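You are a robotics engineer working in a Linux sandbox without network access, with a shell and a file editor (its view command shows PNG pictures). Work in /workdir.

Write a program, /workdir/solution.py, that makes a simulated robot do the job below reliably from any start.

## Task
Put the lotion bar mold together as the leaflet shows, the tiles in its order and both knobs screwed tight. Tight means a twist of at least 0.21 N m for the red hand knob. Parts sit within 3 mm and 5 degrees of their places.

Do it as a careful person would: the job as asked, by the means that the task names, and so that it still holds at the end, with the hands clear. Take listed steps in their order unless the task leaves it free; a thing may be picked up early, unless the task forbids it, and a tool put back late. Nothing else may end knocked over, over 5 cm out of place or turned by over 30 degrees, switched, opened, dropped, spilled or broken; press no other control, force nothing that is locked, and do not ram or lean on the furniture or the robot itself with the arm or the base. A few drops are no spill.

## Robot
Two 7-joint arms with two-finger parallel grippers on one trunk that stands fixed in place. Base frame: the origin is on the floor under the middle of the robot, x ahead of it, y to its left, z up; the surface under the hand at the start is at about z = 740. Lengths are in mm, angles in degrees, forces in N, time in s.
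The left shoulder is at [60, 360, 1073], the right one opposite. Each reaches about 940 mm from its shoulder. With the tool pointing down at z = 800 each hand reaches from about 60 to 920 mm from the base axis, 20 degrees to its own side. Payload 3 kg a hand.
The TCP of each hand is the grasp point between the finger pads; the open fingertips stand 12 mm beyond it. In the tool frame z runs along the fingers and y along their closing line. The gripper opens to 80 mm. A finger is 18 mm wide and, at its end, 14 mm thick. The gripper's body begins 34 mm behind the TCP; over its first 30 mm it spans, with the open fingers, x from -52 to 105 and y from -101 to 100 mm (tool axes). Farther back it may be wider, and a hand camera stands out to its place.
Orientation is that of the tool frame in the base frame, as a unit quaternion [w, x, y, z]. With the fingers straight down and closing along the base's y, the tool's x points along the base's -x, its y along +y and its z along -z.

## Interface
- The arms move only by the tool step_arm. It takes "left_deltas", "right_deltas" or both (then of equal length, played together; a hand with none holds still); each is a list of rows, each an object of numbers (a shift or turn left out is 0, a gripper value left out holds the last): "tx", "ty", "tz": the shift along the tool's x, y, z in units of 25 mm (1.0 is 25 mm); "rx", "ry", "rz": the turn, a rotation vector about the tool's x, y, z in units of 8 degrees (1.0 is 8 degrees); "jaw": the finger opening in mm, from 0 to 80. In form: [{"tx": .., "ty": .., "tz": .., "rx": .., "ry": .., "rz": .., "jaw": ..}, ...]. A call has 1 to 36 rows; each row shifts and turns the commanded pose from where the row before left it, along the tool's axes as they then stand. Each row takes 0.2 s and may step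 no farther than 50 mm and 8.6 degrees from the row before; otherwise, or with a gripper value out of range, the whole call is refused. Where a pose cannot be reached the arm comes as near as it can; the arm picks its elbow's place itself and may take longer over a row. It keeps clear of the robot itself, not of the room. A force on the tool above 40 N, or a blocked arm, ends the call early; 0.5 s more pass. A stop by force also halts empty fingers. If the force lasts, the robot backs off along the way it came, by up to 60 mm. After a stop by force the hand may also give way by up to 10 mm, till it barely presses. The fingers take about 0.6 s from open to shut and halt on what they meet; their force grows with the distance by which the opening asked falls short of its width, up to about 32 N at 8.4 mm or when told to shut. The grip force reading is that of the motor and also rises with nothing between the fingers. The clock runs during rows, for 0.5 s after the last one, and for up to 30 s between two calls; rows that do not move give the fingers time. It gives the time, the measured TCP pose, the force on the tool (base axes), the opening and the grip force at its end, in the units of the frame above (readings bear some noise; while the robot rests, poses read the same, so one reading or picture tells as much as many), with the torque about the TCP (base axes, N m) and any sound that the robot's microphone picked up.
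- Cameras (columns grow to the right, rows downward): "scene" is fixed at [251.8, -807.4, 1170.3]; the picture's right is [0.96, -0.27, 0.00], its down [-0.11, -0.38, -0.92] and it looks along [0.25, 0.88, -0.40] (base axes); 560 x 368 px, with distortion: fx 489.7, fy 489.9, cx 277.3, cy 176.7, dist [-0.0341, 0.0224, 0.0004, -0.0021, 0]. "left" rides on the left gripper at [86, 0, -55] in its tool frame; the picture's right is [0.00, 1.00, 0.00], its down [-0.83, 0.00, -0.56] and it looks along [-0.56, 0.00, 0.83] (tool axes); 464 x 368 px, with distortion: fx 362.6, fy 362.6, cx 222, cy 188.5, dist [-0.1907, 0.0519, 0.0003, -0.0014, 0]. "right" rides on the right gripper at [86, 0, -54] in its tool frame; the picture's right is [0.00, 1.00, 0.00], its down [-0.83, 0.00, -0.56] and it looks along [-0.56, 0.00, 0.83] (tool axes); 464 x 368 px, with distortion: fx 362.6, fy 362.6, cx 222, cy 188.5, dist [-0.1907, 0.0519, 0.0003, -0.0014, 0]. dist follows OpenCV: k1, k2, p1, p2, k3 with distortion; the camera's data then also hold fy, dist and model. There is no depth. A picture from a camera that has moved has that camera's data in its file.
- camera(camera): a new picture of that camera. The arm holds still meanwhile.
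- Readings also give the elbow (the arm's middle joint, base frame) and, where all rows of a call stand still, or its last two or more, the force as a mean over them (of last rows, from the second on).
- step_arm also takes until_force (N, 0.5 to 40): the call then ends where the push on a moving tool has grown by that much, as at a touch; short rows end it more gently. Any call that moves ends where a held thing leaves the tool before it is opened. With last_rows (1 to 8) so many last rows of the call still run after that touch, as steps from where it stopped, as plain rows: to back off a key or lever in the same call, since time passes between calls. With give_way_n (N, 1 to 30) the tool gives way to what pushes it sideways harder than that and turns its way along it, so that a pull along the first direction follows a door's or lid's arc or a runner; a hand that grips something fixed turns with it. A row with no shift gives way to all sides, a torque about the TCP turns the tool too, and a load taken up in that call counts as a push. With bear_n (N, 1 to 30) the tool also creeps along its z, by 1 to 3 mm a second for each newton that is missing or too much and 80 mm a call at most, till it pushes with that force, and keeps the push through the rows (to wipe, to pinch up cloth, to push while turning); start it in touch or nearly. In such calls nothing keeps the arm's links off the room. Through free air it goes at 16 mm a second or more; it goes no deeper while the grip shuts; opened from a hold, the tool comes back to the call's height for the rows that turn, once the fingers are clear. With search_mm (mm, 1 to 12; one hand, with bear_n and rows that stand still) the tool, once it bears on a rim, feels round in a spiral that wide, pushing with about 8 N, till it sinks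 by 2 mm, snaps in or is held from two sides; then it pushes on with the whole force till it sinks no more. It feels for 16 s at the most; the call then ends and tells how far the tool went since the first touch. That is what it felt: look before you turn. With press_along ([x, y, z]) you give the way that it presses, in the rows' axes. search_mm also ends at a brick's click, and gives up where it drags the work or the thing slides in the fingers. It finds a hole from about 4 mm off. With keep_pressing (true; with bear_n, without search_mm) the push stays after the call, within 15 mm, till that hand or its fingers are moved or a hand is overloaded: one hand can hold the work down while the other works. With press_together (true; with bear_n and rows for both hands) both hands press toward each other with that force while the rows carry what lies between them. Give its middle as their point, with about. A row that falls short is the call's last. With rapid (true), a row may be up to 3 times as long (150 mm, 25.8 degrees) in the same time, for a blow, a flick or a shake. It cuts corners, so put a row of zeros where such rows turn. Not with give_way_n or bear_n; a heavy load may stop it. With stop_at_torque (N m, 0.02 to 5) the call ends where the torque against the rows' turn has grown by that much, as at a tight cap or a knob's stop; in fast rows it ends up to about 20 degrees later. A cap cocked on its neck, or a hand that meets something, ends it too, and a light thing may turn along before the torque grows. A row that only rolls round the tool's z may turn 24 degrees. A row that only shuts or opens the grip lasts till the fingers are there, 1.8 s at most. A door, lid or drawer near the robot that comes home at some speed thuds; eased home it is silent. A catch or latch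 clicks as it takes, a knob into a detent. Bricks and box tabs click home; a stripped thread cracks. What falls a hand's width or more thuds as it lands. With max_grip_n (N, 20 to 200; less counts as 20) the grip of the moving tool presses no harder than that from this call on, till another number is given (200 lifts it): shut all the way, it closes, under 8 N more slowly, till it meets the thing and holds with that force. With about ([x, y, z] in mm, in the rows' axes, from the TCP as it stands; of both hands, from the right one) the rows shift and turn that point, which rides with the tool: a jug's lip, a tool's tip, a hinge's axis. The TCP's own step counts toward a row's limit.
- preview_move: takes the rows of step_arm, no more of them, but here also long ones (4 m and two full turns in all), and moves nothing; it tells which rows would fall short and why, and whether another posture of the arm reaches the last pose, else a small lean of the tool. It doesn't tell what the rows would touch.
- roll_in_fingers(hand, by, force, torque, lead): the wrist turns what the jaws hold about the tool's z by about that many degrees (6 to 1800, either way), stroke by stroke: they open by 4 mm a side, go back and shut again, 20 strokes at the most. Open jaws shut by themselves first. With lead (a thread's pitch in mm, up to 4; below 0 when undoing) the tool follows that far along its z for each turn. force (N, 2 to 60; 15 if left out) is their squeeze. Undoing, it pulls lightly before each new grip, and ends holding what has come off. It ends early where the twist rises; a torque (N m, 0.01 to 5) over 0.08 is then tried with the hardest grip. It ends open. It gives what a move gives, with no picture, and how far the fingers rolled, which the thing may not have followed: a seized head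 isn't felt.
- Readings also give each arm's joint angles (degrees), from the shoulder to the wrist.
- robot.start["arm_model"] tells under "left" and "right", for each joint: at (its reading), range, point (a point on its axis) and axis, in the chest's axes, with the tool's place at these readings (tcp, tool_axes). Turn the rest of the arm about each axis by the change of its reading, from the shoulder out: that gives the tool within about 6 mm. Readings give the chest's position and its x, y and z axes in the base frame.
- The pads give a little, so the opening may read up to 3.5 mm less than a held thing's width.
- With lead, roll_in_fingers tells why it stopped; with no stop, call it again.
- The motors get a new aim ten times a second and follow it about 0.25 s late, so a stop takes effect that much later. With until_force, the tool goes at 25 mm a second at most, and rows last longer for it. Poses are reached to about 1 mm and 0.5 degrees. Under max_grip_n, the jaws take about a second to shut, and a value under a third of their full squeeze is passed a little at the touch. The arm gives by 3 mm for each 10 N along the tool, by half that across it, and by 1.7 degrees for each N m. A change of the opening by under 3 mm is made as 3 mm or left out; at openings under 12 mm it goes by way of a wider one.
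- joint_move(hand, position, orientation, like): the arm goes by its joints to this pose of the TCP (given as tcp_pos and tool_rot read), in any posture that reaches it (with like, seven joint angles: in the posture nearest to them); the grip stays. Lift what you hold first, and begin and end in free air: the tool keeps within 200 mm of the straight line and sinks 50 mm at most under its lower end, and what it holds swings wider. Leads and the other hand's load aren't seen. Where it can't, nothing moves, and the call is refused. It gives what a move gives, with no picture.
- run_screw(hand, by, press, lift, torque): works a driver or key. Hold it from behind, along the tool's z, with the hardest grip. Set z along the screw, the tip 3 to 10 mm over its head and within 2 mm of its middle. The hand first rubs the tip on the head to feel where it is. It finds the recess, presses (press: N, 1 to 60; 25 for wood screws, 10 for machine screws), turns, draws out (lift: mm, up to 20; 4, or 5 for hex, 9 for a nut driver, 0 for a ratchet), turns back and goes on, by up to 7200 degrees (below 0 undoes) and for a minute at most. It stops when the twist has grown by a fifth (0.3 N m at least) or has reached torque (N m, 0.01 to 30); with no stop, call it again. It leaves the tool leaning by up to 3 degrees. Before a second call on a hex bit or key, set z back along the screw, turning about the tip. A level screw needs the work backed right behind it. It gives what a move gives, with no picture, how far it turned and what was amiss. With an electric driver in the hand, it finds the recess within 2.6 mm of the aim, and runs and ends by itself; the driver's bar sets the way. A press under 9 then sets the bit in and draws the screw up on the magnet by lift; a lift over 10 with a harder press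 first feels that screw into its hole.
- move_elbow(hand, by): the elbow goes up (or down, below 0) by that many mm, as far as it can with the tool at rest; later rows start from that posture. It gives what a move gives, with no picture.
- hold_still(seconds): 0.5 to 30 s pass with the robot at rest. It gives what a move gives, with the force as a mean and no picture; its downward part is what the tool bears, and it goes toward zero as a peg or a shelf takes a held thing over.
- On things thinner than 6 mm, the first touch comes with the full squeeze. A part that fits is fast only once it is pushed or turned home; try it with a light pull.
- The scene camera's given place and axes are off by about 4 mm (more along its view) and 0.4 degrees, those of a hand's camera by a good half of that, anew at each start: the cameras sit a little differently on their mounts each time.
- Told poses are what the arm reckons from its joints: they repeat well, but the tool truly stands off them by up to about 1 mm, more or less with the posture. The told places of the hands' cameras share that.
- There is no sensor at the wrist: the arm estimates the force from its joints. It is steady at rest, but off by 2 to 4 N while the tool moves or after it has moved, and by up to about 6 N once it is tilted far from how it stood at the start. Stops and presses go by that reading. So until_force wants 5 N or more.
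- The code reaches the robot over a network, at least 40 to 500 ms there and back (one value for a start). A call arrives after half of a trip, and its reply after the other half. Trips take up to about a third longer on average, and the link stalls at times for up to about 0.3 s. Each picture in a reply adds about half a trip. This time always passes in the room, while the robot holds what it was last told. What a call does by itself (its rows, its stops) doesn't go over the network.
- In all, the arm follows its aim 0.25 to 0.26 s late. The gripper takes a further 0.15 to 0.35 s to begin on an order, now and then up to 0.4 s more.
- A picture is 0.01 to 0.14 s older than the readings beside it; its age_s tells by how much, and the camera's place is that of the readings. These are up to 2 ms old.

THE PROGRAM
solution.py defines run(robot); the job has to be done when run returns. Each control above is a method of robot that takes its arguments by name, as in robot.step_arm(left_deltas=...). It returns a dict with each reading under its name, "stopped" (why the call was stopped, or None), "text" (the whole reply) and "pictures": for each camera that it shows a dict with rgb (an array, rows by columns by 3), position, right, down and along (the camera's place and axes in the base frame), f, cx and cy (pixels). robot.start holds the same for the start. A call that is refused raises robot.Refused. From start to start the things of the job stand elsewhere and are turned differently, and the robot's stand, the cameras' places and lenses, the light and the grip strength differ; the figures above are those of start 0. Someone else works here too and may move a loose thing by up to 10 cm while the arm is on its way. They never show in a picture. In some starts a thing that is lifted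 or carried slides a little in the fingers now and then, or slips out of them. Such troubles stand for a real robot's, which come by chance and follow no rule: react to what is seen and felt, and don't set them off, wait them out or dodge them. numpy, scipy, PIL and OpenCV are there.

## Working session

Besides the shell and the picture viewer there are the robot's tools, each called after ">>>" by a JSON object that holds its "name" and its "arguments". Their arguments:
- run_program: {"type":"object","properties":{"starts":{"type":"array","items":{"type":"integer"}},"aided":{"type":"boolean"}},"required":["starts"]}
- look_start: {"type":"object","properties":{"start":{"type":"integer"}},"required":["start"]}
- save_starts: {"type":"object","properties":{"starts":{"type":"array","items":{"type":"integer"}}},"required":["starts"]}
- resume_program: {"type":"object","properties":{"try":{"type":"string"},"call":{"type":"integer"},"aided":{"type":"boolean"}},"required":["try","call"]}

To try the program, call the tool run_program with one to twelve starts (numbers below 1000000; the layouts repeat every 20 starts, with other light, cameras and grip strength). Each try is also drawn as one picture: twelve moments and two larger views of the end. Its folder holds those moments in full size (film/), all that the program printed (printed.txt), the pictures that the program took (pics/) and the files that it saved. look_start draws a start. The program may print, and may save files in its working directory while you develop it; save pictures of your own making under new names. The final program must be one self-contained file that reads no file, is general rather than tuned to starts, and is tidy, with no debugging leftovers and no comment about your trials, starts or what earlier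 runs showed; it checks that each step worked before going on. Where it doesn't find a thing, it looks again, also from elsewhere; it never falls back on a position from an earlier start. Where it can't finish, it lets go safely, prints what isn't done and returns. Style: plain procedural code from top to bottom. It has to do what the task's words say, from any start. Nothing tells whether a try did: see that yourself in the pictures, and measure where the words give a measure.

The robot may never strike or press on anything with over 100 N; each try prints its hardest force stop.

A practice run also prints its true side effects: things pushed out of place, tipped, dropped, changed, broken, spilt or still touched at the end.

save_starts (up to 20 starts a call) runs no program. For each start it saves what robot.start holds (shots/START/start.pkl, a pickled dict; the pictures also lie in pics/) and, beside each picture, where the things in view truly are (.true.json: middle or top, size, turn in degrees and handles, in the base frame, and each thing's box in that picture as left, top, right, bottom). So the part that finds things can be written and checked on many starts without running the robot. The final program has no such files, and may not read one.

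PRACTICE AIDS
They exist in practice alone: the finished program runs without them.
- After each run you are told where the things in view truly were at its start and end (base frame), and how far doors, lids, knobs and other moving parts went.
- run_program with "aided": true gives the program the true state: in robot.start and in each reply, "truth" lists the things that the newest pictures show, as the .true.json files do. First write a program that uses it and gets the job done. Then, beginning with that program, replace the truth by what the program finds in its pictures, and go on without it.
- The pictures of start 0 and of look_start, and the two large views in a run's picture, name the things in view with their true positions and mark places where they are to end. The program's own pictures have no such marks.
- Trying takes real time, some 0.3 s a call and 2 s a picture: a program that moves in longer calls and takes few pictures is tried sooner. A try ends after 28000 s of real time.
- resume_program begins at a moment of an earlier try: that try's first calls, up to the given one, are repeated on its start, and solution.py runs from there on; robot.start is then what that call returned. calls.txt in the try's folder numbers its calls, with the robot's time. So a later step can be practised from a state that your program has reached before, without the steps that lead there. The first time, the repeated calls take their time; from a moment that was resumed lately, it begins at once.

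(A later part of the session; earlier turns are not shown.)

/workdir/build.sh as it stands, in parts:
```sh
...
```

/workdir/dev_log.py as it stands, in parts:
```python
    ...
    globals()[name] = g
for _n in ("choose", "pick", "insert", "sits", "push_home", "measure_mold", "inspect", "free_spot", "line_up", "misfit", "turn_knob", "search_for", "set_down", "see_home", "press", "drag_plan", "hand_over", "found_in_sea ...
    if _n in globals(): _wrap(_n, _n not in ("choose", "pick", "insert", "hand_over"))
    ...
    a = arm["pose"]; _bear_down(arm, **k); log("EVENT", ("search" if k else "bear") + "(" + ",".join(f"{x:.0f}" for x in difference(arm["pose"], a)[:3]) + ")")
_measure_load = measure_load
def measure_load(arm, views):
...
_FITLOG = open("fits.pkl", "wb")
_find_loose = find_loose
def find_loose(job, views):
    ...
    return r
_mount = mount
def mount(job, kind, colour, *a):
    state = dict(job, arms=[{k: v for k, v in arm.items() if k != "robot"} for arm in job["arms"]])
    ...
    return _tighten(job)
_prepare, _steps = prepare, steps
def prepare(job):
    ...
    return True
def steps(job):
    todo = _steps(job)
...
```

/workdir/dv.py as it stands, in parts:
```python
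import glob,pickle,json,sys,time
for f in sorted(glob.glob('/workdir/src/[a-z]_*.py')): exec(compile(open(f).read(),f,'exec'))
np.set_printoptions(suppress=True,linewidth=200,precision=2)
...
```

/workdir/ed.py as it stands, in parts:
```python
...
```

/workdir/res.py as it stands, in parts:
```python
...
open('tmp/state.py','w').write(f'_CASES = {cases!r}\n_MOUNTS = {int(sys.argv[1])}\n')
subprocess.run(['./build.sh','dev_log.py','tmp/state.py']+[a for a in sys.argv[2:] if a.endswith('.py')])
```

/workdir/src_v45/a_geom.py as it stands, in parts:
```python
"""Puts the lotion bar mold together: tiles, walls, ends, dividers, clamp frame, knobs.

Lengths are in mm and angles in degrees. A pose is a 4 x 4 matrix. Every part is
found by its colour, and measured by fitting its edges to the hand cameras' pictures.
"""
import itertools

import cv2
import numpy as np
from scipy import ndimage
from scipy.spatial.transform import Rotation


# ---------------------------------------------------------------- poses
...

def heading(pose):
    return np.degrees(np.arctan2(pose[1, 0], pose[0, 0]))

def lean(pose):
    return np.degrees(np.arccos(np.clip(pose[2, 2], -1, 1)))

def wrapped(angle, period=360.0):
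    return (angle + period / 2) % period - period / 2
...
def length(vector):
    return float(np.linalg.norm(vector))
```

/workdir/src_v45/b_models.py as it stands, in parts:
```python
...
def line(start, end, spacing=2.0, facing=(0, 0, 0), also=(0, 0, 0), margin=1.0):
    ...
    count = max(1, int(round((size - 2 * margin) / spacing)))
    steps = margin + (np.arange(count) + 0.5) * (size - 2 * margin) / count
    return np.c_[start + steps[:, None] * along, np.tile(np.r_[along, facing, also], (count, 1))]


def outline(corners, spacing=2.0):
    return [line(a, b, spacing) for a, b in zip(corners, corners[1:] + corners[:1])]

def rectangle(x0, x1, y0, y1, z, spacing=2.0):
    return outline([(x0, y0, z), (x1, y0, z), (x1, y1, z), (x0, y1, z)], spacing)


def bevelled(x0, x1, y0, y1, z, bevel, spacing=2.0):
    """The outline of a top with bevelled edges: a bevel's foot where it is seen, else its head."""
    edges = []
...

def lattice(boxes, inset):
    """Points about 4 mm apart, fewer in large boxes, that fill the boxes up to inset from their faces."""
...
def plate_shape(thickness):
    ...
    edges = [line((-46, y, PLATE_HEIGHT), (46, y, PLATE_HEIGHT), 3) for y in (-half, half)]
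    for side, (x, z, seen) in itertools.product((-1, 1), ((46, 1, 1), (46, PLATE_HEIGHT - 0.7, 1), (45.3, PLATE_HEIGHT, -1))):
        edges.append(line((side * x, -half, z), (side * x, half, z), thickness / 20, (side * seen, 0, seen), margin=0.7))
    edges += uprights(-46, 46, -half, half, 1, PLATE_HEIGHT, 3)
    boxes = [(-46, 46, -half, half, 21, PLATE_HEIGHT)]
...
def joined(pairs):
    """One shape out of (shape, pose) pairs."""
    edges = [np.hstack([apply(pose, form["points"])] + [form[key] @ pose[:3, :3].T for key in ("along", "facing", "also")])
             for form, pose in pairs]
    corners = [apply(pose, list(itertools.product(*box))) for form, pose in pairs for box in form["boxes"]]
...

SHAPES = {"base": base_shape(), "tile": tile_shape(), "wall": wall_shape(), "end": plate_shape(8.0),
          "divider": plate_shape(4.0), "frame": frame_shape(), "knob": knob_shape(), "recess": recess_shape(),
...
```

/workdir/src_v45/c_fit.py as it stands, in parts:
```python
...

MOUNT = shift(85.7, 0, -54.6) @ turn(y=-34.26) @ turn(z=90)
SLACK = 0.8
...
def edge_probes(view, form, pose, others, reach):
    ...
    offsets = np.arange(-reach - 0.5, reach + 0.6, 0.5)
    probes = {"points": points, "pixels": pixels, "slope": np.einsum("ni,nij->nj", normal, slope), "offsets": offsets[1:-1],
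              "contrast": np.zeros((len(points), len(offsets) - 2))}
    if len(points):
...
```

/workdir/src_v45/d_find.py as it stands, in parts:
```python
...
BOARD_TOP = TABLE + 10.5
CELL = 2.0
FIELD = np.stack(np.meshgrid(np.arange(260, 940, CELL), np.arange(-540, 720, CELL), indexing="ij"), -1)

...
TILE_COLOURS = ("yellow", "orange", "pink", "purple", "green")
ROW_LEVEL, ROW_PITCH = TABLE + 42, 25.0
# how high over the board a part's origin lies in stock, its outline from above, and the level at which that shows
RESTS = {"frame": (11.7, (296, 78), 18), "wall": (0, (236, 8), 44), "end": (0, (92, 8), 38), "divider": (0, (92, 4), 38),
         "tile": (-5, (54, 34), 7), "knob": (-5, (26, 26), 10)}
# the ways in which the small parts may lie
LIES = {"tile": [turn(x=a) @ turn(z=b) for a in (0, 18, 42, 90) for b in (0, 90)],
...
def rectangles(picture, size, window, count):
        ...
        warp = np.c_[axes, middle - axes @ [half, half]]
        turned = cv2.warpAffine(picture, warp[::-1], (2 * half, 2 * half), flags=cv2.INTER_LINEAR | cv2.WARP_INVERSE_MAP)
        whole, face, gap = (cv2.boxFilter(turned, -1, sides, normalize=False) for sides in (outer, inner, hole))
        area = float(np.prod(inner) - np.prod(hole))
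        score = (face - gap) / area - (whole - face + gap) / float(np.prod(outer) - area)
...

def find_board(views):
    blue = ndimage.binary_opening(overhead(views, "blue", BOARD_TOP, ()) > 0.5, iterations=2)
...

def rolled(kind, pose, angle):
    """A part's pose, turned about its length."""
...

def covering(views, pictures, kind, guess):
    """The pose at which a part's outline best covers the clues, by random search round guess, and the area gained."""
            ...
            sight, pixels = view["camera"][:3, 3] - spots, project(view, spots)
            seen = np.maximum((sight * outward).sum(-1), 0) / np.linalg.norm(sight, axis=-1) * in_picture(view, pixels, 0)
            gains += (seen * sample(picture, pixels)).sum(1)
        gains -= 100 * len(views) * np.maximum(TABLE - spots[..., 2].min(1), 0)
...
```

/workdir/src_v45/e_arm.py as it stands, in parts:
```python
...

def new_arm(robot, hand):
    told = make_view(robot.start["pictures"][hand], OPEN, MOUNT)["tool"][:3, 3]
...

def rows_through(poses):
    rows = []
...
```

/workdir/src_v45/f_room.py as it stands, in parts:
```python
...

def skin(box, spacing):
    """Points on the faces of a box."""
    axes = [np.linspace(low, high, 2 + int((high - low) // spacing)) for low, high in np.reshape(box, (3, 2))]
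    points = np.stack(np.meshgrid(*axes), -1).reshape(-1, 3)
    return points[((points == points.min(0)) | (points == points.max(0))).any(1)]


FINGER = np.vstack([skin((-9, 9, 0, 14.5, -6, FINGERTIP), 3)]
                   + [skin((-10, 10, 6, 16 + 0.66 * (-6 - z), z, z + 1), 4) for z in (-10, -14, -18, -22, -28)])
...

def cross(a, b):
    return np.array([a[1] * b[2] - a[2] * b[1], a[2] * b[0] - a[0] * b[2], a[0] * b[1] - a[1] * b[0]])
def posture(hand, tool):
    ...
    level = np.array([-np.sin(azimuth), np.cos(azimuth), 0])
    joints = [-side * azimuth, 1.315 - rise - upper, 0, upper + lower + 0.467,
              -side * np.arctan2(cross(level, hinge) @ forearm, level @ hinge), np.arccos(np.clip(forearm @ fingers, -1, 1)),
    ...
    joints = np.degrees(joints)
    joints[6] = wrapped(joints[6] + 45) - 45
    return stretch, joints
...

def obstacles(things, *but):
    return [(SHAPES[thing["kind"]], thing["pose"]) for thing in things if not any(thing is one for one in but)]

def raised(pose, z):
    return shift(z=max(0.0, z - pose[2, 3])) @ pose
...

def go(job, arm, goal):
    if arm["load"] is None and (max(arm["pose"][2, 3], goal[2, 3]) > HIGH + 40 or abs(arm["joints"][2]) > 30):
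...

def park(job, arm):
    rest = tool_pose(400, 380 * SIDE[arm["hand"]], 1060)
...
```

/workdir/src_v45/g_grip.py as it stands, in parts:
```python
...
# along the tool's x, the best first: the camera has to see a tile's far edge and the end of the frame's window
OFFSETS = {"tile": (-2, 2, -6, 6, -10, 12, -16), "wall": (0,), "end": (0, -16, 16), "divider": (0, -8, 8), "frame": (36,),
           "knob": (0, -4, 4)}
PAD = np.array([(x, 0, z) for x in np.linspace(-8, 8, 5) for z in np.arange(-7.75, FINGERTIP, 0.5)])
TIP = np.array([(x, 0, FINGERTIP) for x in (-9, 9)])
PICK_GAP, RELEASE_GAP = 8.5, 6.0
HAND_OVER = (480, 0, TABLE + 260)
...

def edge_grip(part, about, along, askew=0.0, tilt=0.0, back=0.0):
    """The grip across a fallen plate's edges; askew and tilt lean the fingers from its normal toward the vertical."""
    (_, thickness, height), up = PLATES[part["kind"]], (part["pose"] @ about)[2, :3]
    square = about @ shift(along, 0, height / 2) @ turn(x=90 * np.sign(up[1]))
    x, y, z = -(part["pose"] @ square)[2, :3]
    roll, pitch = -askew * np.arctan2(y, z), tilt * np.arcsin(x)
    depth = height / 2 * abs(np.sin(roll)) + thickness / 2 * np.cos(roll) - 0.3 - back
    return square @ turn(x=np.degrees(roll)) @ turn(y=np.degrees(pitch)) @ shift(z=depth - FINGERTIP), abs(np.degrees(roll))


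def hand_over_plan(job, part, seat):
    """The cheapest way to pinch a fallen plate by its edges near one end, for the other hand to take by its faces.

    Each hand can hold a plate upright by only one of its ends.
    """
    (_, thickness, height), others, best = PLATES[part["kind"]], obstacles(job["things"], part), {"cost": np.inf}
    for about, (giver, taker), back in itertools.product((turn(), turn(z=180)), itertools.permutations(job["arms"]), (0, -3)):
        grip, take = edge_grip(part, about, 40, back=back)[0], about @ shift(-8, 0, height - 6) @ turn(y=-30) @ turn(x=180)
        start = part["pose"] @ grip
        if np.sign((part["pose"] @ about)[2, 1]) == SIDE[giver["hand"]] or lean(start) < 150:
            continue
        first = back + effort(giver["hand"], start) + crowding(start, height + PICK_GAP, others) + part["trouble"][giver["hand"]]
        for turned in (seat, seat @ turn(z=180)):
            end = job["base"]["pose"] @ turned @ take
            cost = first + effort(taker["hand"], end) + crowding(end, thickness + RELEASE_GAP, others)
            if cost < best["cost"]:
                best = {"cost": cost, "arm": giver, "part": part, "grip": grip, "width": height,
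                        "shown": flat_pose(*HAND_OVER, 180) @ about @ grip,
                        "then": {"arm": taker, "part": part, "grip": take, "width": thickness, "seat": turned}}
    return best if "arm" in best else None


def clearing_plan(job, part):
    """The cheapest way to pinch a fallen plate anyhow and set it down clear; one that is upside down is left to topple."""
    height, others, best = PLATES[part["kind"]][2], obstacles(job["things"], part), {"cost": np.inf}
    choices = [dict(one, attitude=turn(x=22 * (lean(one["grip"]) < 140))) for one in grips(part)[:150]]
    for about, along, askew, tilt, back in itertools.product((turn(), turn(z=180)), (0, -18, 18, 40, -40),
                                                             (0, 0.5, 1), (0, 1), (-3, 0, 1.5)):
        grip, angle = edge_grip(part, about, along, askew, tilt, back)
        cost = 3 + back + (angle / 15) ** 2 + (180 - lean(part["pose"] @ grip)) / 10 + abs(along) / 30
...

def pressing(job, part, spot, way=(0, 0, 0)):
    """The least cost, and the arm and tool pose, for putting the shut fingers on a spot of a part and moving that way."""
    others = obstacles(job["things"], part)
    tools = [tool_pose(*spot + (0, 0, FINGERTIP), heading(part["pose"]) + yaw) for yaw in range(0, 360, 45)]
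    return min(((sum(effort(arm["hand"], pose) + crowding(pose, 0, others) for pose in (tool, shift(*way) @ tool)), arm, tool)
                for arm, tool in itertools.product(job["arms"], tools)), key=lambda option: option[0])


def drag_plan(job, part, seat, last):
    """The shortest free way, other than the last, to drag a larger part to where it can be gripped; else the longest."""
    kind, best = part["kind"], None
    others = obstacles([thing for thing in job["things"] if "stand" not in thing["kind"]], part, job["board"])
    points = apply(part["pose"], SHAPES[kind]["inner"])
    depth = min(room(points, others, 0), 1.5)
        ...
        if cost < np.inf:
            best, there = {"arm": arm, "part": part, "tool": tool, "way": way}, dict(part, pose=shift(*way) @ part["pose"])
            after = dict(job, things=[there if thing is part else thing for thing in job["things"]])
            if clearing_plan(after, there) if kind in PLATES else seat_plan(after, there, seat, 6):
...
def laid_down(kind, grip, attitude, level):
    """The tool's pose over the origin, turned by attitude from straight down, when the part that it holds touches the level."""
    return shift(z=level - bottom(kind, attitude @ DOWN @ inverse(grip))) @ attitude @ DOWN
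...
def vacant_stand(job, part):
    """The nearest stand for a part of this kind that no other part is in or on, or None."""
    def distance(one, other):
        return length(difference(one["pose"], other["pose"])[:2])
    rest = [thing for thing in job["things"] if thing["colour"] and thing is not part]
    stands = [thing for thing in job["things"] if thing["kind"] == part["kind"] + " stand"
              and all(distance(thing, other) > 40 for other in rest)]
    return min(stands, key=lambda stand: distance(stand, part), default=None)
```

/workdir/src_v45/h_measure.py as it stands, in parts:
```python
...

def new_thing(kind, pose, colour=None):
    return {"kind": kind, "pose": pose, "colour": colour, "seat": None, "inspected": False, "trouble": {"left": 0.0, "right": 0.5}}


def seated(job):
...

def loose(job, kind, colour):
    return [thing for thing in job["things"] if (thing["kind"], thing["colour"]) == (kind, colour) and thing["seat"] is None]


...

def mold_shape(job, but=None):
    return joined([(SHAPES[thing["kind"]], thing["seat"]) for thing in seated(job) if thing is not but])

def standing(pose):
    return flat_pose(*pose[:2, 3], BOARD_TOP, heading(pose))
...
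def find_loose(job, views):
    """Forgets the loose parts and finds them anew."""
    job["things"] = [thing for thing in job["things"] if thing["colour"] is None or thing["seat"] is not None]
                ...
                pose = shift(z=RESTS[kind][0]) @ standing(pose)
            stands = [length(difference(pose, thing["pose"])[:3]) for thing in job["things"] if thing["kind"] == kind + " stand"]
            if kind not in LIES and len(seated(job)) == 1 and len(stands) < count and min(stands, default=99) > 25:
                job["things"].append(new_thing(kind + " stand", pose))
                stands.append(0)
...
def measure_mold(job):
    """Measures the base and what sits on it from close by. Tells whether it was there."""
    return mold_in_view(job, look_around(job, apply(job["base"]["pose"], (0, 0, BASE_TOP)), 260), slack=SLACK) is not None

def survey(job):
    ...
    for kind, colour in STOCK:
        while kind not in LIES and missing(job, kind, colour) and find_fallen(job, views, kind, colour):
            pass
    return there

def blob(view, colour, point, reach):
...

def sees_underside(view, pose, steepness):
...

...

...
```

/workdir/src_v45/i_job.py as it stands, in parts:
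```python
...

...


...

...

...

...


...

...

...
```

```bash
cd /workdir && cat > tidy1.py <<'E'
from ed import *
import re
def doc(f,head,text): sub(f,head+'\n',head+'\n    """'+text+'"""\n')

# ---- a
cut('a','"""Puts the lotion','import itertools','''"""Puts the lotion bar mold together: tiles, walls, ends, dividers, clamp frame, knobs.

Every part is found by its colour, and measured by fitting its edges to the hand cameras'
pictures: before it is gripped, in the hand over its seat, and after it is let go.
Lengths are in mm and angles in degrees. A pose is a 4 x 4 matrix.

The state is kept in plain dicts:
  job    the arms, the things on the table, the board, the base and the tiles' order
  arm    the last readings, the pose aimed at, the load and its pose in the hand ("held")
  thing  its kind, colour and pose; once it is fitted, its seat: its pose on the base
  plan   an arm, a part, a grip and where the part is to go
"""
''')
doc('a','def heading(pose):',"The direction of the pose's x, seen from above.")
doc('a','def lean(pose):',"The angle between the pose's z and the vertical.")
doc('a','def wrapped(angle, period=360.0):',"The angle nearest to 0 that differs from this one by whole periods.")

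# ---- b
sub('b','''    steps = margin + (np.arange(count) + 0.5) * (size - 2 * margin) / count
    return np.c_[start + steps[:, None] * along''','''    spots = margin + (np.arange(count) + 0.5) * (size - 2 * margin) / count
    return np.c_[start + spots[:, None] * along''')
cut('b','def outline(','def bevelled','''def rectangle(x0, x1, y0, y1, z, spacing=2.0):
    corners = [(x0, y0, z), (x1, y0, z), (x1, y1, z), (x0, y1, z)]
    return [line(a, b, spacing) for a, b in zip(corners, corners[1:] + corners[:1])]


''')
sub('b','def lattice(','''def skin(box, spacing):
    """Points on the faces of a box."""
    axes = [np.linspace(low, high, 2 + int((high - low) // spacing)) for low, high in np.reshape(box, (3, 2))]
    points = np.stack(np.meshgrid(*axes), -1).reshape(-1, 3)
    return points[((points == points.min(0)) | (points == points.max(0))).any(1)]


def lattice(''')
cut('f','def skin(','FINGER = ','')
sub('f','700.0\n\n\nFINGER','700.0\n# points on a finger, from the face of its pad, and on the rest of the hand, in the tool frame\nFINGER')
cut('b','    for side, (x, z, seen) in','    edges += uprights(-46','''    for x, z, seen in ((46, 1, 1), (46, PLATE_HEIGHT - 0.7, 1), (45.3, PLATE_HEIGHT, -1)):
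        edges += [line((side * x, -half, z), (side * x, half, z), thickness / 20, (side * seen, 0, seen), margin=0.7)
                  for side in (-1, 1)]
''')
sub('b','''    edges = [np.hstack([apply(pose, form["points"])] + [form[key] @ pose[:3, :3].T for key in ("along", "facing", "also")])
''','''    directions = ("along", "facing", "also")
    edges = [np.hstack([apply(pose, form["points"])] + [form[key] @ pose[:3, :3].T for key in directions])
''')
cut('b','SHAPES = {',None,'''SHAPES = {"base": base_shape(), "tile": tile_shape(), "recess": recess_shape(), "wall": wall_shape(),
          "end": plate_shape(8.0), "divider": plate_shape(4.0), "frame": frame_shape(), "knob": knob_shape(),
          "board": shape([], [(-330, 330, -161, 161, -10, 0)], -1.5),
          "leaflet": shape([], [(-220, 220, 0, 315, -120, 0)]),
          "frame stand": shape([], [(x - 6, x + 6, -46, 46, -12, 0) for x in (-80, 80)]),
          "wall stand": shape([], [(x - 14, x + 14, -13, 13, 0, 10) for x in (-75, 75)]),
          "end stand": shape([], [(-22, 22, -13, 13, 0, 10)]),
          "divider stand": shape([], [(-22, 22, -11, 11, 0, 10)])}
INSIDE = {kind: lattice(form["boxes"], 1.5) for kind, form in SHAPES.items()}


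def bottom(kind, pose):
    """The level of a part's lowest point."""
    return apply(pose, SHAPES[kind]["points"])[:, 2].min()


def rolled(kind, pose, angle):
    """A part's pose, turned about its length."""
    return pose @ shift(*MIDDLE[kind]) @ turn(x=angle) @ inverse(shift(*MIDDLE[kind]))


def obstacles(things, *but):
    """The things, but for some, as (shape, pose) pairs."""
    return [(SHAPES[thing["kind"]], thing["pose"]) for thing in things if not any(thing is one for one in but)]
''')
cut('d','def rolled(','def covering','')
cut('f','def obstacles(','def raised','')
for f in 'dgi':
    s=open(F(f)).read(); s=re.sub(r'SHAPES\[(kind|part\["kind"\])\]\["inner"\]',r'INSIDE[\1]',s); open(F(f),'w').write(s)

# ---- c
sub('c','MOUNT = shift(85.7',"# a hand camera's pose in the tool frame, and how far its told place is likely to be off\nMOUNT = shift(85.7")
sub('c','''    probes = {"points": points, "pixels": pixels, "slope": np.einsum("ni,nij->nj", normal, slope), "offsets": offsets[1:-1],
              "contrast"''','''    probes = {"points": points, "slope": np.einsum("ni,nij->nj", normal, slope), "offsets": offsets[1:-1],
              "contrast"''')

# ---- d
sub('d','''CELL = 2.0
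''','''# the part of the table that the arms can reach, as a grid of cells
CELL = 2.0
''')
sub('d','ROW_LEVEL, ROW_PITCH =',"# the row of tiles in the leaflet's picture\nROW_LEVEL, ROW_PITCH =")
cut('d','RESTS = {','# the ways','''RESTS = {"frame": (11.7, (296, 78), 18), "wall": (0, (236, 8), 44), "end": (0, (92, 8), 38),
         "divider": (0, (92, 4), 38), "tile": (-5, (54, 34), 7), "knob": (-5, (26, 26), 10)}
''')
sub('d','''        turned = cv2.warpAffine(picture, warp[::-1], (2 * half, 2 * half), flags=cv2.INTER_LINEAR | cv2.WARP_INVERSE_MAP)
''','''        turned = cv2.warpAffine(picture, warp[::-1], (2 * half, 2 * half),
                                flags=cv2.INTER_LINEAR | cv2.WARP_INVERSE_MAP)
''')
sub('d','''            seen = np.maximum((sight * outward).sum(-1), 0) / np.linalg.norm(sight, axis=-1) * in_picture(view, pixels, 0)
            gains += (seen * sample(picture, pixels)).sum(1)''','''            seen = np.maximum((sight * outward).sum(-1), 0) / np.linalg.norm(sight, axis=-1)
            gains += (seen * in_picture(view, pixels, 0) * sample(picture, pixels)).sum(1)''')
doc('d','def find_board(views):',"The pose of the blue board that the kit stands on, or None.")

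# ---- e
doc('e','def new_arm(robot, hand):',"An arm's state; offset leads from the told pose of the tool to the one that its camera reckons.")
doc('e','def rows_through(poses):',"The rows of step_arm that lead from pose to pose.")

# ---- f
cut('f','    joints = [-side * azimuth','    joints[6] = ','''    joints = np.degrees([-side * azimuth, 1.315 - rise - upper, 0, upper + lower + 0.467,
                         -side * np.arctan2(cross(level, hinge) @ forearm, level @ hinge),
                         np.arccos(np.clip(forearm @ fingers, -1, 1)),
                         side * np.arctan2(cross(tool[:3, 1], hinge) @ fingers, tool[:3, 1] @ hinge)])
''')
doc('f','def raised(pose, z):',"The pose, lifted to the level z if it is lower.")
doc('f','def go(job, arm, goal):',"Takes the tool to goal, clear of the things. Tells whether it got there.")
doc('f','def park(job, arm):',"Takes the hand up and aside.")
doc('f','def cross(a, b):',"Like np.cross, but quicker for single vectors.")

# ---- g
sub('g','''OFFSETS = {"tile": (-2, 2, -6, 6, -10, 12, -16), "wall": (0,), "end": (0, -16, 16), "divider": (0, -8, 8), "frame": (36,),
           "knob": (0, -4, 4)}''','''OFFSETS = {"tile": (-2, 2, -6, 6, -10, 12, -16), "wall": (0,), "end": (0, -16, 16), "divider": (0, -8, 8),
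           "frame": (36,), "knob": (0, -4, 4)}''')
sub('g','PICK_GAP, RELEASE_GAP =',"# how much wider than a part the fingers stand before they grip it and after they let it go\nPICK_GAP, RELEASE_GAP =")
cut('g','def edge_grip(','def clearing_plan','''def edge_grip(part, about, along, askew=0.0, tilt=0.0, back=0.0):
    """The grip across a fallen plate's edges, and by what angle it is askew.

    askew and tilt, from 0 to 1, lean the fingers from the plate's normal toward the vertical.
    """
    (_, thickness, height), up = PLATES[part["kind"]], (part["pose"] @ about)[2, :3]
    square = about @ shift(along, 0, height / 2) @ turn(x=90 * np.sign(up[1]))
    x, y, z = -(part["pose"] @ square)[2, :3]
    roll, pitch = -askew * np.arctan2(y, z), tilt * np.arcsin(x)
    depth = height / 2 * abs(np.sin(roll)) + thickness / 2 * np.cos(roll) - 0.3 - back
    grip = square @ turn(x=np.degrees(roll)) @ turn(y=np.degrees(pitch)) @ shift(z=depth - FINGERTIP)
    return grip, abs(np.degrees(roll))


def hand_over_plan(job, part, seat):
    """The cheapest way to pinch a fallen plate by its edges near one end, for the other hand to take by its faces.

    Each hand can hold a plate upright by only one of its ends.
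    """
    (_, thickness, height), others, best = PLATES[part["kind"]], obstacles(job["things"], part), {"cost": np.inf}
    pairs = itertools.permutations(job["arms"])
    for about, (giver, taker), back in itertools.product((turn(), turn(z=180)), pairs, (0, -3)):
        grip, _ = edge_grip(part, about, 40, back=back)
        take = about @ shift(-8, 0, height - 6) @ turn(y=-30) @ turn(x=180)
        start, hand = part["pose"] @ grip, giver["hand"]
        if np.sign((part["pose"] @ about)[2, 1]) == SIDE[hand] or lean(start) < 150:
            continue
        first = back + effort(hand, start) + crowding(start, height + PICK_GAP, others) + part["trouble"][hand]
        for turned in (seat, seat @ turn(z=180)):
            end = job["base"]["pose"] @ turned @ take
            cost = first + effort(taker["hand"], end) + crowding(end, thickness + RELEASE_GAP, others)
            if cost < best["cost"]:
                best = {"cost": cost, "arm": giver, "part": part, "grip": grip, "width": height,
                        "shown": flat_pose(*HAND_OVER, 180) @ about @ grip,
                        "then": {"arm": taker, "part": part, "grip": take, "width": thickness, "seat": turned}}
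    return best if "arm" in best else None


''')
sub('g',"anyhow and set it down clear; one that is upside down is left to topple.","anyhow and set it down clear; if upside down, it is left to topple.")
cut('g','def pressing(','    kind, best = part','''def pressing(job, part, spot, way=(0, 0, 0)):
    """The least cost, with the arm and the tool's pose, for setting the shut fingers on a spot and moving that way."""
    others, options = obstacles(job["things"], part), []
    for arm, yaw in itertools.product(job["arms"], range(0, 360, 45)):
        tool = tool_pose(*spot + (0, 0, FINGERTIP), heading(part["pose"]) + yaw)
        cost = sum(effort(arm["hand"], pose) + crowding(pose, 0, others) for pose in (tool, shift(*way) @ tool))
        options.append((cost, arm, tool))
    return min(options, key=lambda option: option[0])


def drag_plan(job, part, seat, last):
    """The shortest free way, not like the last, to drag a larger part to where it can be gripped; else the longest."""
''')
sub('g','''            best, there = {"arm": arm, "part": part, "tool": tool, "way": way}, dict(part, pose=shift(*way) @ part["pose"])
''','''            best = {"arm": arm, "part": part, "tool": tool, "way": way}
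            there = dict(part, pose=shift(*way) @ part["pose"])
''')
sub('g',"The tool's pose over the origin, turned by attitude from straight down, when the part that it holds touches the level.","The tool's pose over the origin, turned by attitude from straight down, when its load touches the level.")
sub('g','''    def distance(one, other):
        return length(difference(one["pose"], other["pose"])[:2])
    rest =''','''    rest =''')
sub('g','''all(distance(thing, other) > 40 for other in rest)]
    return min(stands, key=lambda stand: distance(stand, part), default=None)''','''all(apart(thing["pose"], other["pose"]) > 40 for other in rest)]
    return min(stands, key=lambda stand: apart(stand["pose"], part["pose"]), default=None)''')
sub('a','''    return float(np.linalg.norm(vector))
''','''    return float(np.linalg.norm(vector))


def apart(pose, other):
    """The distance between two poses, seen from above."""
    return length(pose[:2, 3] - other[:2, 3])
''')
E
python tidy1.py && grep -n '"inner"\|\["pixels"\]' src/*.py; grep -n 'length(difference(.*\[:2\])' src/*.py
```

```text
src/i_job.py:201:    for part in sorted(parts, key=lambda part: length(difference(part["pose"], job["base"]["pose"] @ seat)[:2])):
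src/i_job.py:234:            other["inspected"] &= length(difference(other["pose"], part["pose"])[:2]) > 25
src/i_job.py:291:    return next((part for part in parts if length(difference(part["seat"], seat)[:2]) < 10), None)
```

```bash
cd /workdir && cat > tidy2.py <<'E'
from ed import *
import re
def doc(f,head,text): sub(f,head+'\n',head+'\n    """'+text+'"""\n')
s=open(F('h')).read()
parts=re.split(r'\n\n\n(?=def )',s.rstrip('\n'))
D={re.match(r'def (\w+)',p)[1]:p for p in parts[1:]}
def rep(n,a,b): assert a in D[n],(n,a); D[n]=D[n].replace(a,b,1)
def dd(n,t): h,r=D[n].split('\n',1); D[n]=h+'\n    """'+t+'"""\n'+r
D['new_thing']='''def new_thing(kind, pose, colour=None):
    """Only parts have a colour. trouble is a cost that grows for each hand as it fails with the part."""
    return {"kind": kind, "pose": pose, "colour": colour, "seat": None, "inspected": False,
            "trouble": {"left": 0.0, "right": 0.5}}'''
D['loose']='''def loose(job, kind, colour):
    return [thing for thing in job["things"]
            if (thing["kind"], thing["colour"]) == (kind, colour) and thing["seat"] is None]'''
dd('mold_shape',"The shape of the base with all that sits on it.")
dd('standing',"The pose, set flat on the board.")
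rep('find_loose','''            stands = [length(difference(pose, thing["pose"])[:3]) for thing in job["things"] if thing["kind"] == kind + " stand"]
''','''            stands = [length(difference(pose, thing["pose"])[:3]) for thing in job["things"]
                      if thing["kind"] == kind + " stand"]
''')
rep('find_loose','Forgets the loose parts and finds them anew.','Forgets the loose parts and finds them anew. Before the work begins, they also show where their stands are.')
rep('measure_mold','''    return mold_in_view(job, look_around(job, apply(job["base"]["pose"], (0, 0, BASE_TOP)), 260), slack=SLACK) is not None''',
'''    views = look_around(job, apply(job["base"]["pose"], (0, 0, BASE_TOP)), 260)
    return mold_in_view(job, views, slack=SLACK) is not None''')
rep('survey','''        while kind not in LIES and missing(job, kind, colour) and find_fallen(job, views, kind, colour):
            pass
''','''        while kind not in LIES and missing(job, kind, colour):
            if not find_fallen(job, views, kind, colour):
                break
''')
rep('blob','''    _, labels, stats, centres = cv2.connectedComponentsWithStats(cv2.morphologyEx(mask, cv2.MORPH_OPEN, np.ones((3, 3))))
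''','''    mask = cv2.morphologyEx(mask, cv2.MORPH_OPEN, np.ones((3, 3)))
    _, labels, stats, centres = cv2.connectedComponentsWithStats(mask)
''')
rep('hole_shows','''    votes = []
''','''    rings, votes = np.array([apply(pose, circle(0, 0, 0, radius, 16)[0][:, :3]) for radius in (2.2, 6.7)]), []
''')
rep('hole_shows','''        hole, ring = (sample(view["smooth"][..., 0], project(view, apply(pose, circle(0, 0, 0, radius, 16)[0][:, :3]))[None]).mean()
                      for radius in (2.2, 6.7))
        votes.append(np.clip(5 * (0.85 - hole / ring), -1, 1)''','''        hole, boss = sample(view["smooth"][..., 0], project(view, rings)).mean(1)
        votes.append(np.clip(5 * (0.85 - hole / boss), -1, 1)''')
dd('sees_underside',"Tells whether the camera sees a part's underside, the sine of its angle to it being over steepness.")
rep('laid_flat','''            guess = flat_pose(x, y, level, heading(pose)) @ turn(x=90 * np.sign(pose[2, 1])) @ inverse(shift(*MIDDLE[kind]))
''','''            middle = flat_pose(x, y, level, heading(pose)) @ turn(x=90 * np.sign(pose[2, 1]))
            guess = middle @ inverse(shift(*MIDDLE[kind]))
''')
rep('measure_load','''    for handicap, slid, search, (x, z, pitch) in ((0, 0, None, (0.6, 0.6, 0.4)), (0.1, 0, (0, 0, 8, 0, 0, 0), (0.6, 6, 0.4)),
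                                                  (0.15, 14, (0, 0, 7, 0, 0, 0), (1, 6, 1)),
                                                  (0.18, 4, (2, 0, 12, 0, 12, 0), (1.5, 6, 8))):
''','''    for handicap, slid, search, (x, z, pitch) in LOAD_SEARCHES:
''')
rep('misfit','''        part["pose"], share = max((home, share + 0.05), fit(views, form, mold @ seat @ shift(z=half), others,
                                                            (3, 3, half + 2, 0, 4, 0), freedom), key=lambda result: result[1])
''','''        stuck = fit(views, form, mold @ seat @ shift(z=half), others, (3, 3, half + 2, 0, 4, 0), freedom)
        part["pose"], share = max((home, share + 0.05), stuck, key=lambda result: result[1])
''')
close='new_thing seated loose mold_shape standing move_mold viewpoints look_around mold_in_view measure_mold blob overlap sees_underside hole_shows recess_shows lying_pose laid_flat resting_pose inspect remeasure measure_load misfit'.split()
far='missing overview stripe_in_front find_scene find_mold find_loose find_fallen survey'.split()
assert set(close+far)==set(D)
open(F('h'),'w').write('''# ---------------------------------------------------------------- measuring from close by

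# how far over its seat a part begins to engage
ENTRY = {"tile": 5, "wall": 6, "end": 38, "divider": 38, "frame": 21, "knob": 13}
# while the mold's fit is poorer than the first figure, a search of that handicap and width follows
MOLD_SEARCHES = ((1, 0, None), (1, 0, (1, 1, 3, 0, 0, 0.4)), (0.75, 0.06, (5, 5, 2, 0, 0, 1)),
                 (0.55, 0.07, (12, 12, 0, 0, 0, 5)), (0.52, 0.1, (28, 28, 0, 0, 0, 10)))
# for a part in the hand: a handicap, how far it may have slid, the search's width, and its freedom in x, z and pitch
LOAD_SEARCHES = ((0, 0, None, (0.6, 0.6, 0.4)), (0.1, 0, (0, 0, 8, 0, 0, 0), (0.6, 6, 0.4)),
                 (0.15, 14, (0, 0, 7, 0, 0, 0), (1, 6, 1)), (0.18, 4, (2, 0, 12, 0, 12, 0), (1.5, 6, 8)))


'''+'\n\n\n'.join(D[n] for n in close)+'''


# ---------------------------------------------------------------- surveying the table

STOCK = {("frame", "dark"): 1, ("wall", "pale"): 2, ("end", "teal"): 2, ("divider", "pale"): 4, ("knob", "red"): 2,
         **{("tile", colour): 1 for colour in TILE_COLOURS}}
# x, y, z and tilt of the tool for pictures that together cover the arms' reach
LOOKOUTS = {"left": ((430, 290, 1110, 28), (530, 420, 1110, 28), (530, 160, 1110, 28),
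                     (560, 130, 1060, 5), (560, 380, 1060, 5)),
            "right": ((430, -110, 1110, 28), (530, -240, 1110, 28), (530, 20, 1110, 28),
                      (560, 50, 1060, 5), (560, -200, 1060, 5))}


'''+'\n\n\n'.join(D[n] for n in far)+'\n')

# ---- i
sub('i','# ---------------------------------------------------------------- the job\n\n','# ---------------------------------------------------------------- handling a part\n\n# spots on top of a part: where its height is checked, and where it is pressed down\n')
sub('i','''KNOB_SEATS = [shift(u, 0, MOLD_TOP + FRAME_THICK) for u in (STUD_AT, -STUD_AT)]
THREAD = 1.25
''','')
sub('i','def cheapest(plans):','''# ---------------------------------------------------------------- the job

KNOB_SEATS = [shift(u, 0, MOLD_TOP + FRAME_THICK) for u in (STUD_AT, -STUD_AT)]
THREAD = 1.25


def cheapest(plans):''')
doc('i','def holding(arm, width):',"Tells whether the fingers are shut on something of this width.")
doc('i','def bear_down(arm, **options):',"Presses the load straight down with 10 N.")
sub('i','''        mold = mold_in_view(job, views[-2:], slack=SLACK) if holding(arm, width) and measure_load(arm, views[-2:]) else None
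''','''        if not (holding(arm, width) and measure_load(arm, views[-2:])):
            return None
        mold = mold_in_view(job, views[-2:], slack=SLACK)
''')
sub('i',"Holds a plate upright in the air, and has the other hand take and insert it. Tells how it went, as insert does.",'Holds a plate upright in the air for the other hand to take and insert. Tells "seated", "again" or "lost".')
sub('i','length(difference(part["pose"], job["base"]["pose"] @ seat)[:2])','apart(part["pose"], job["base"]["pose"] @ seat)')
sub('i','length(difference(other["pose"], part["pose"])[:2])','apart(other["pose"], part["pose"])')
sub('i','length(difference(part["seat"], seat)[:2])','apart(part["seat"], seat)')
sub('i','''    return best or cheapest([hand_over_plan(job, part, seat) for part in fallen] + [clearing_plan(job, part) for part in fallen])''',
'''    return best or cheapest([hand_over_plan(job, part, seat) for part in fallen]
                            + [clearing_plan(job, part) for part in fallen])''')
sub('i','def mount(','def install('); sub('i','or mount(job','or install(job'); sub('i','not mount(job','not install(job')
cut('i','def steps(job):','def open_steps','''def leaflet_steps(job):
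    """The leaflet's steps: a name, the part's kind and colour, and its seat. Plates go to the farthest seat first."""
    stands = [thing["pose"] for thing in job["things"] if thing["kind"] == "divider stand"]
    way = -1 if sum((inverse(job["base"]["pose"]) @ stand)[0, 3] for stand in stands) > 0 else 1
    steps = [(f"{colour} tile", "tile", colour, flat_pose(PITCH * (i - 2), 0, BASE_TOP, 90))
             for i, colour in enumerate(job["order"])]
    steps += [("wall", "wall", "pale", shift(0, v, WALL_FOOT)) for v in (WALL_AT, -WALL_AT)]
    steps += [("end", "end", "teal", flat_pose(way * u, 0, BASE_TOP, 90)) for u in (END_AT, -END_AT)]
    steps += [("divider", "divider", "pale", flat_pose(way * PITCH * u, 0, BASE_TOP, 90))
              for u in (1.5, 0.5, -0.5, -1.5)]
    steps += [("clamp frame", "frame", "dark", shift(z=MOLD_TOP))]
    return steps + [("knob", "knob", "red", seat) for seat in KNOB_SEATS]


''')
sub('i','todo, setbacks = steps(job), 0','todo, setbacks = leaflet_steps(job), 0')
cut('i','def run(robot):',None,'''def clear_hands(job):
    """Sets down whatever is still held, and takes both hands away from the table."""
    for arm in job["arms"]:
        if arm["load"]:
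            set_down(job, arm, arm["opening"])
        park(job, arm)


def run(robot):
    job = {"arms": [new_arm(robot, hand) for hand in SIDE], "things": [], "board": None, "base": None, "order": None,
           "rounds": 0}
    try:
        undone = assemble(job)
    except robot.Refused as refusal:
        undone = f"the work was broken off, as the robot refused a call ({refusal})"
    try:
        clear_hands(job)
    except robot.Refused as refusal:
        undone = undone or f"the hands aren't clear, as the robot refused a call ({refusal})"
    print(f"Not done: {undone}." if undone else "The mold is put together and both knobs are tight.")
''')
import glob
fs=sorted(glob.glob('/workdir/src/[a-z]_*.py'))
for f in fs:
    t=open(f).read().rstrip('\n')+('\n' if f==fs[-1] else '\n\n\n'); open(f,'w').write(t)
# dev hooks follow the renames
for f in ('dev_log.py','x_drop.py'):
    t=open(f).read()
    t=t.replace('_mount = mount\ndef mount(','_mount = install\ndef install(').replace('pick, move, mount','pick, move, install').replace('def mount(','def install(').replace('prepare, steps','prepare, leaflet_steps').replace('def steps(','def leaflet_steps(')
    open(f,'w').write(t)
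E
python tidy2.py && ./build.sh && python lint.py
```

```text
no docstring: ['shift', 'inverse', 'apply', 'rotation_vector', 'flat_pose', 'length', 'rectangle', 'uprights', 'circle', 'base_shape', 'wall_shape', 'frame_shape', 'knob_shape', 'in_picture', 'stepped', 'take_reading', 'look', 'hand_points', 'seated', 'loose', 'cheapest', 'open_steps', 'run']
1937 lines
```

```bash
cd /workdir && cat > t_same.py <<'E'
import glob,pickle,copy,numpy as np,re,os
def load(d):
    ns={}
    for f in sorted(glob.glob(d+'/[a-z]_*.py')): exec(compile(open(f).read(),f,'exec'),ns)
    return ns
A,B=load('src_v45'),load('src')
def same(a,b):
    if isinstance(a,dict): return isinstance(b,dict) and set(a)==set(b) and all(same(a[k],b[k]) for k in a)
    if isinstance(a,(list,tuple)): return len(a)==len(b) and all(same(x,y) for x,y in zip(a,b))
    if a is None or isinstance(a,str): return a==b
    return b is not None and np.allclose(a,b,atol=1e-5)
for k in A['SHAPES']:
    r=lambda f: np.array(sorted(np.c_[f['points'],f['along'],f['facing'],f['also']].round(6).tolist()))
    assert same(r(A['SHAPES'][k]),r(B['SHAPES'][k])) and same(A['SHAPES'][k]['inner'],B['INSIDE'][k]),k
n=bad=0
def both(name,f):
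    global n,bad
    n+=1
    if not same(f(A),f(B)): bad+=1; print('DIFF',name)
S=lambda p: pickle.load(open(p,'rb'))[1]
for p in sorted(glob.glob('runs/042_start99/state*'))[::3]+sorted(glob.glob('runs/041_*/state*'))[:6]+sorted(glob.glob('runs/039_*/state*'))[:4]+sorted(glob.glob('runs/038_*/state*'))[:4]:
    j=S(p)
    both('steps',lambda N:(N.get('leaflet_steps') or N['steps'])(j))
    todo=B['open_steps'](j,B['leaflet_steps'](j))
    if not todo: continue
    _,kind,colour,seat=todo[0]; parts=B['loose'](j,kind,colour)
    both(p+' choose',lambda N:N['choose'](j,parts,seat))
    for q in parts[:1]:
        both(p+' stand',lambda N:N['vacant_stand'](j,q))
        if kind not in B['LIES']: both(p+' drag',lambda N:N['drag_plan'](j,q,seat,np.zeros(3)))
        if kind in B['PLATES'] and B['lean'](q['pose'])>8: both(p+' ho',lambda N:N['hand_over_plan'](j,q,seat))
def view(N,r,i):
    d=pickle.load(open(f'{r}/v{i:03d}.pkl','rb')); return N['make_view'](d['picture'],d['opening'],d['mount'],d['gain'])
for r in ('runs/042_start95','runs/042_start103','runs/042_start98'):
    last=[]
    for l in open(r+'/log.txt'):
        m=re.search(r' look (\d+)',l)
        if m: last=(last+[int(m[1])])[-2:]
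        m=re.search(r'INSPECT  (\w+) (knob|tile) <\[([^\]]*)\].*True',l)
        if m: both(r+l[:40],lambda N:N['lying_pose']([view(N,r,i) for i in last],m[2],m[1],np.array(m[3].split(),float)+(0,0,6),[]))
print(n,'compared',bad,'differ')
E
timeout 550 python t_same.py; sed -n '/^def hole_shows/,/^def lying_pose/p' solution.py
```

```text
122 compared 0 differ
def hole_shows(views, pose):
    """Above 0 where a knob's dark hole shows as it should at this pose, below 0 where it is missing."""
    rings, votes = np.array([apply(pose, circle(0, 0, 0, radius, 16)[0][:, :3]) for radius in (2.2, 6.7)]), []
    for view in views:
        hole, boss = sample(view["smooth"][..., 0], project(view, rings)).mean(1)
        votes.append(np.clip(5 * (0.85 - hole / boss), -1, 1) * sees_underside(view, pose, 0.4))
    return np.mean(votes)


def recess_shows(views, pose):
    """Above 0 where a tile's recess shows as it should at this pose, below 0 where it is missing."""
    views = [view for view in views if sees_underside(view, pose, 0.25)]
    return fit(views, SHAPES["recess"], pose, (), None, 6 * [0.3], slack=SLACK)[1] - 0.55 if views else 0.0


def lying_pose(views, kind, colour, near, others):
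```

```bash
cd /workdir && ./build.sh && cp -r src src_v46 && md5sum solution.py && grep -c "" solution.py && grep -n "print\|open(\|pickle\|truth" solution.py; cat ev.py | head -50
```

```text
98145a852fb52e53516213ed1ebce2e3  solution.py
1937
1937:    print(f"Not done: {undone}." if undone else "The mold is put together and both knobs are tight.")
"""ev.py RUNDIR...: one line per mount, only those with something unusual (-a: all)"""
import sys,re
every='-a' in sys.argv
for run in [a for a in sys.argv[1:] if a[0]!='-']:
    print('==',run, open(run+'/printed.txt').read().strip()[-200:])
    cur=['start']; odd=False; press=''; out=[]
    def flush():
        if odd or every:
            s=' '.join(cur); print('  ',s if len(s)<1300 else s[:1300]+'...')
    for l in open(run+'/log.txt'):
        m=re.match(r'\[(\d+) (\d+)s\]\s+(.*)',l); 
        if not m: continue
        c,t,r=m.groups(); r=re.sub(' +',' ',r)
        if r.startswith('MOUNT'): flush(); cur=[f'[{c}]',r[6:]+':']; odd=False; picks=0
        elif r.startswith('CHOOSE'):
            m=re.search(r'(left|right) cost (\S+) grip <.*? l(\S+)> w(\S+) tilt (\S+)',r)
            cur.append(f"plan({m[1][0]} c{m[2]} t{180-float(m[3]):.0f} w{m[4]}{'' if m[5]=='None' else ' REGRIP'})" if m else 'NOPLAN'); odd|=not m or m[5]!='None'
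        elif r.startswith('look'): view=r.split()[1]
        elif r.startswith('PICK') and 'held' not in r: cur.append(f"PICK-{r.split()[2]}@{c}v{view}"); odd=True
        elif r.startswith('PUSH_HOME'): x=float(r.split('-> ')[1].split()[0]); cur.append(f'push{x:.0f}'); odd|=abs(x)>2.5 and 'knob' not in cur[1]
        elif r.startswith('LINE_UP') and 'None' in r.split('->')[1]: cur.append(f'LOST@{c}v{view}'); odd=True
        elif r.startswith('PRESS '): cur.append(f'DRAG@{c}' if '12 8' in r else f'PRESSDOWN@{c}'); odd=True
        elif r.startswith('SET_DOWN'): cur.append(f'setdown@{c}')
        elif r.startswith('SITS') and 'False' in r: cur.append(f'NOTSIT@{c}v{view}'); odd=True
        elif r.startswith(('INSPECT','MEASURE_MOLD')) and 'False' in r: cur.append(f'{r.split()[0]}-no@{c}v{view}'); odd=True
        elif r.startswith('FOUND'): cur.append(f'survey@{c}v{view}({r.count(";")+1})'); odd|=cur[0]!='start' or r.count(';')!=15
        elif r.startswith('TURN_KNOB'): cur.append('T' if 'True' in r else 't'); odd=True
        elif r.startswith('EVENT'): cur.append(r[6:40]+f'@{c}v{view}'); odd|='bear' not in r
        elif r.startswith('REPLY'):
            m=re.search(r'hardest press.*?(\d+ N)()',r)
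            if m and m[0]!=press: press=m[0]; cur.append(f'PRESS({m[1]},{m[2]})@{c}'); odd=True
            r=re.sub(r'hardest press.*?so far: \d+ N','',r); r=re.sub(r'^REPLY \w+ \{.*?\}','',r); r=re.sub(r'fingers rolled.*','',r).strip(' |/')
            if 'since the first touch' in r: r=''
            r=re.sub(r'stopped in row (\d+).*the held thing left the tool.*',r'SLIP\1',r)
            if r and 'by as much' not in r and 'stops so far' not in r[:14]:
                r=re.sub(r'hand out of reach.*?\(row \d+: (.*?)( \(1 is|;).*',r'REACH \1',r)[:70]
                if not cur[-1].startswith('{'+r): cur.append('{'+r+'}@'+c)
                odd=True
    flush()
```

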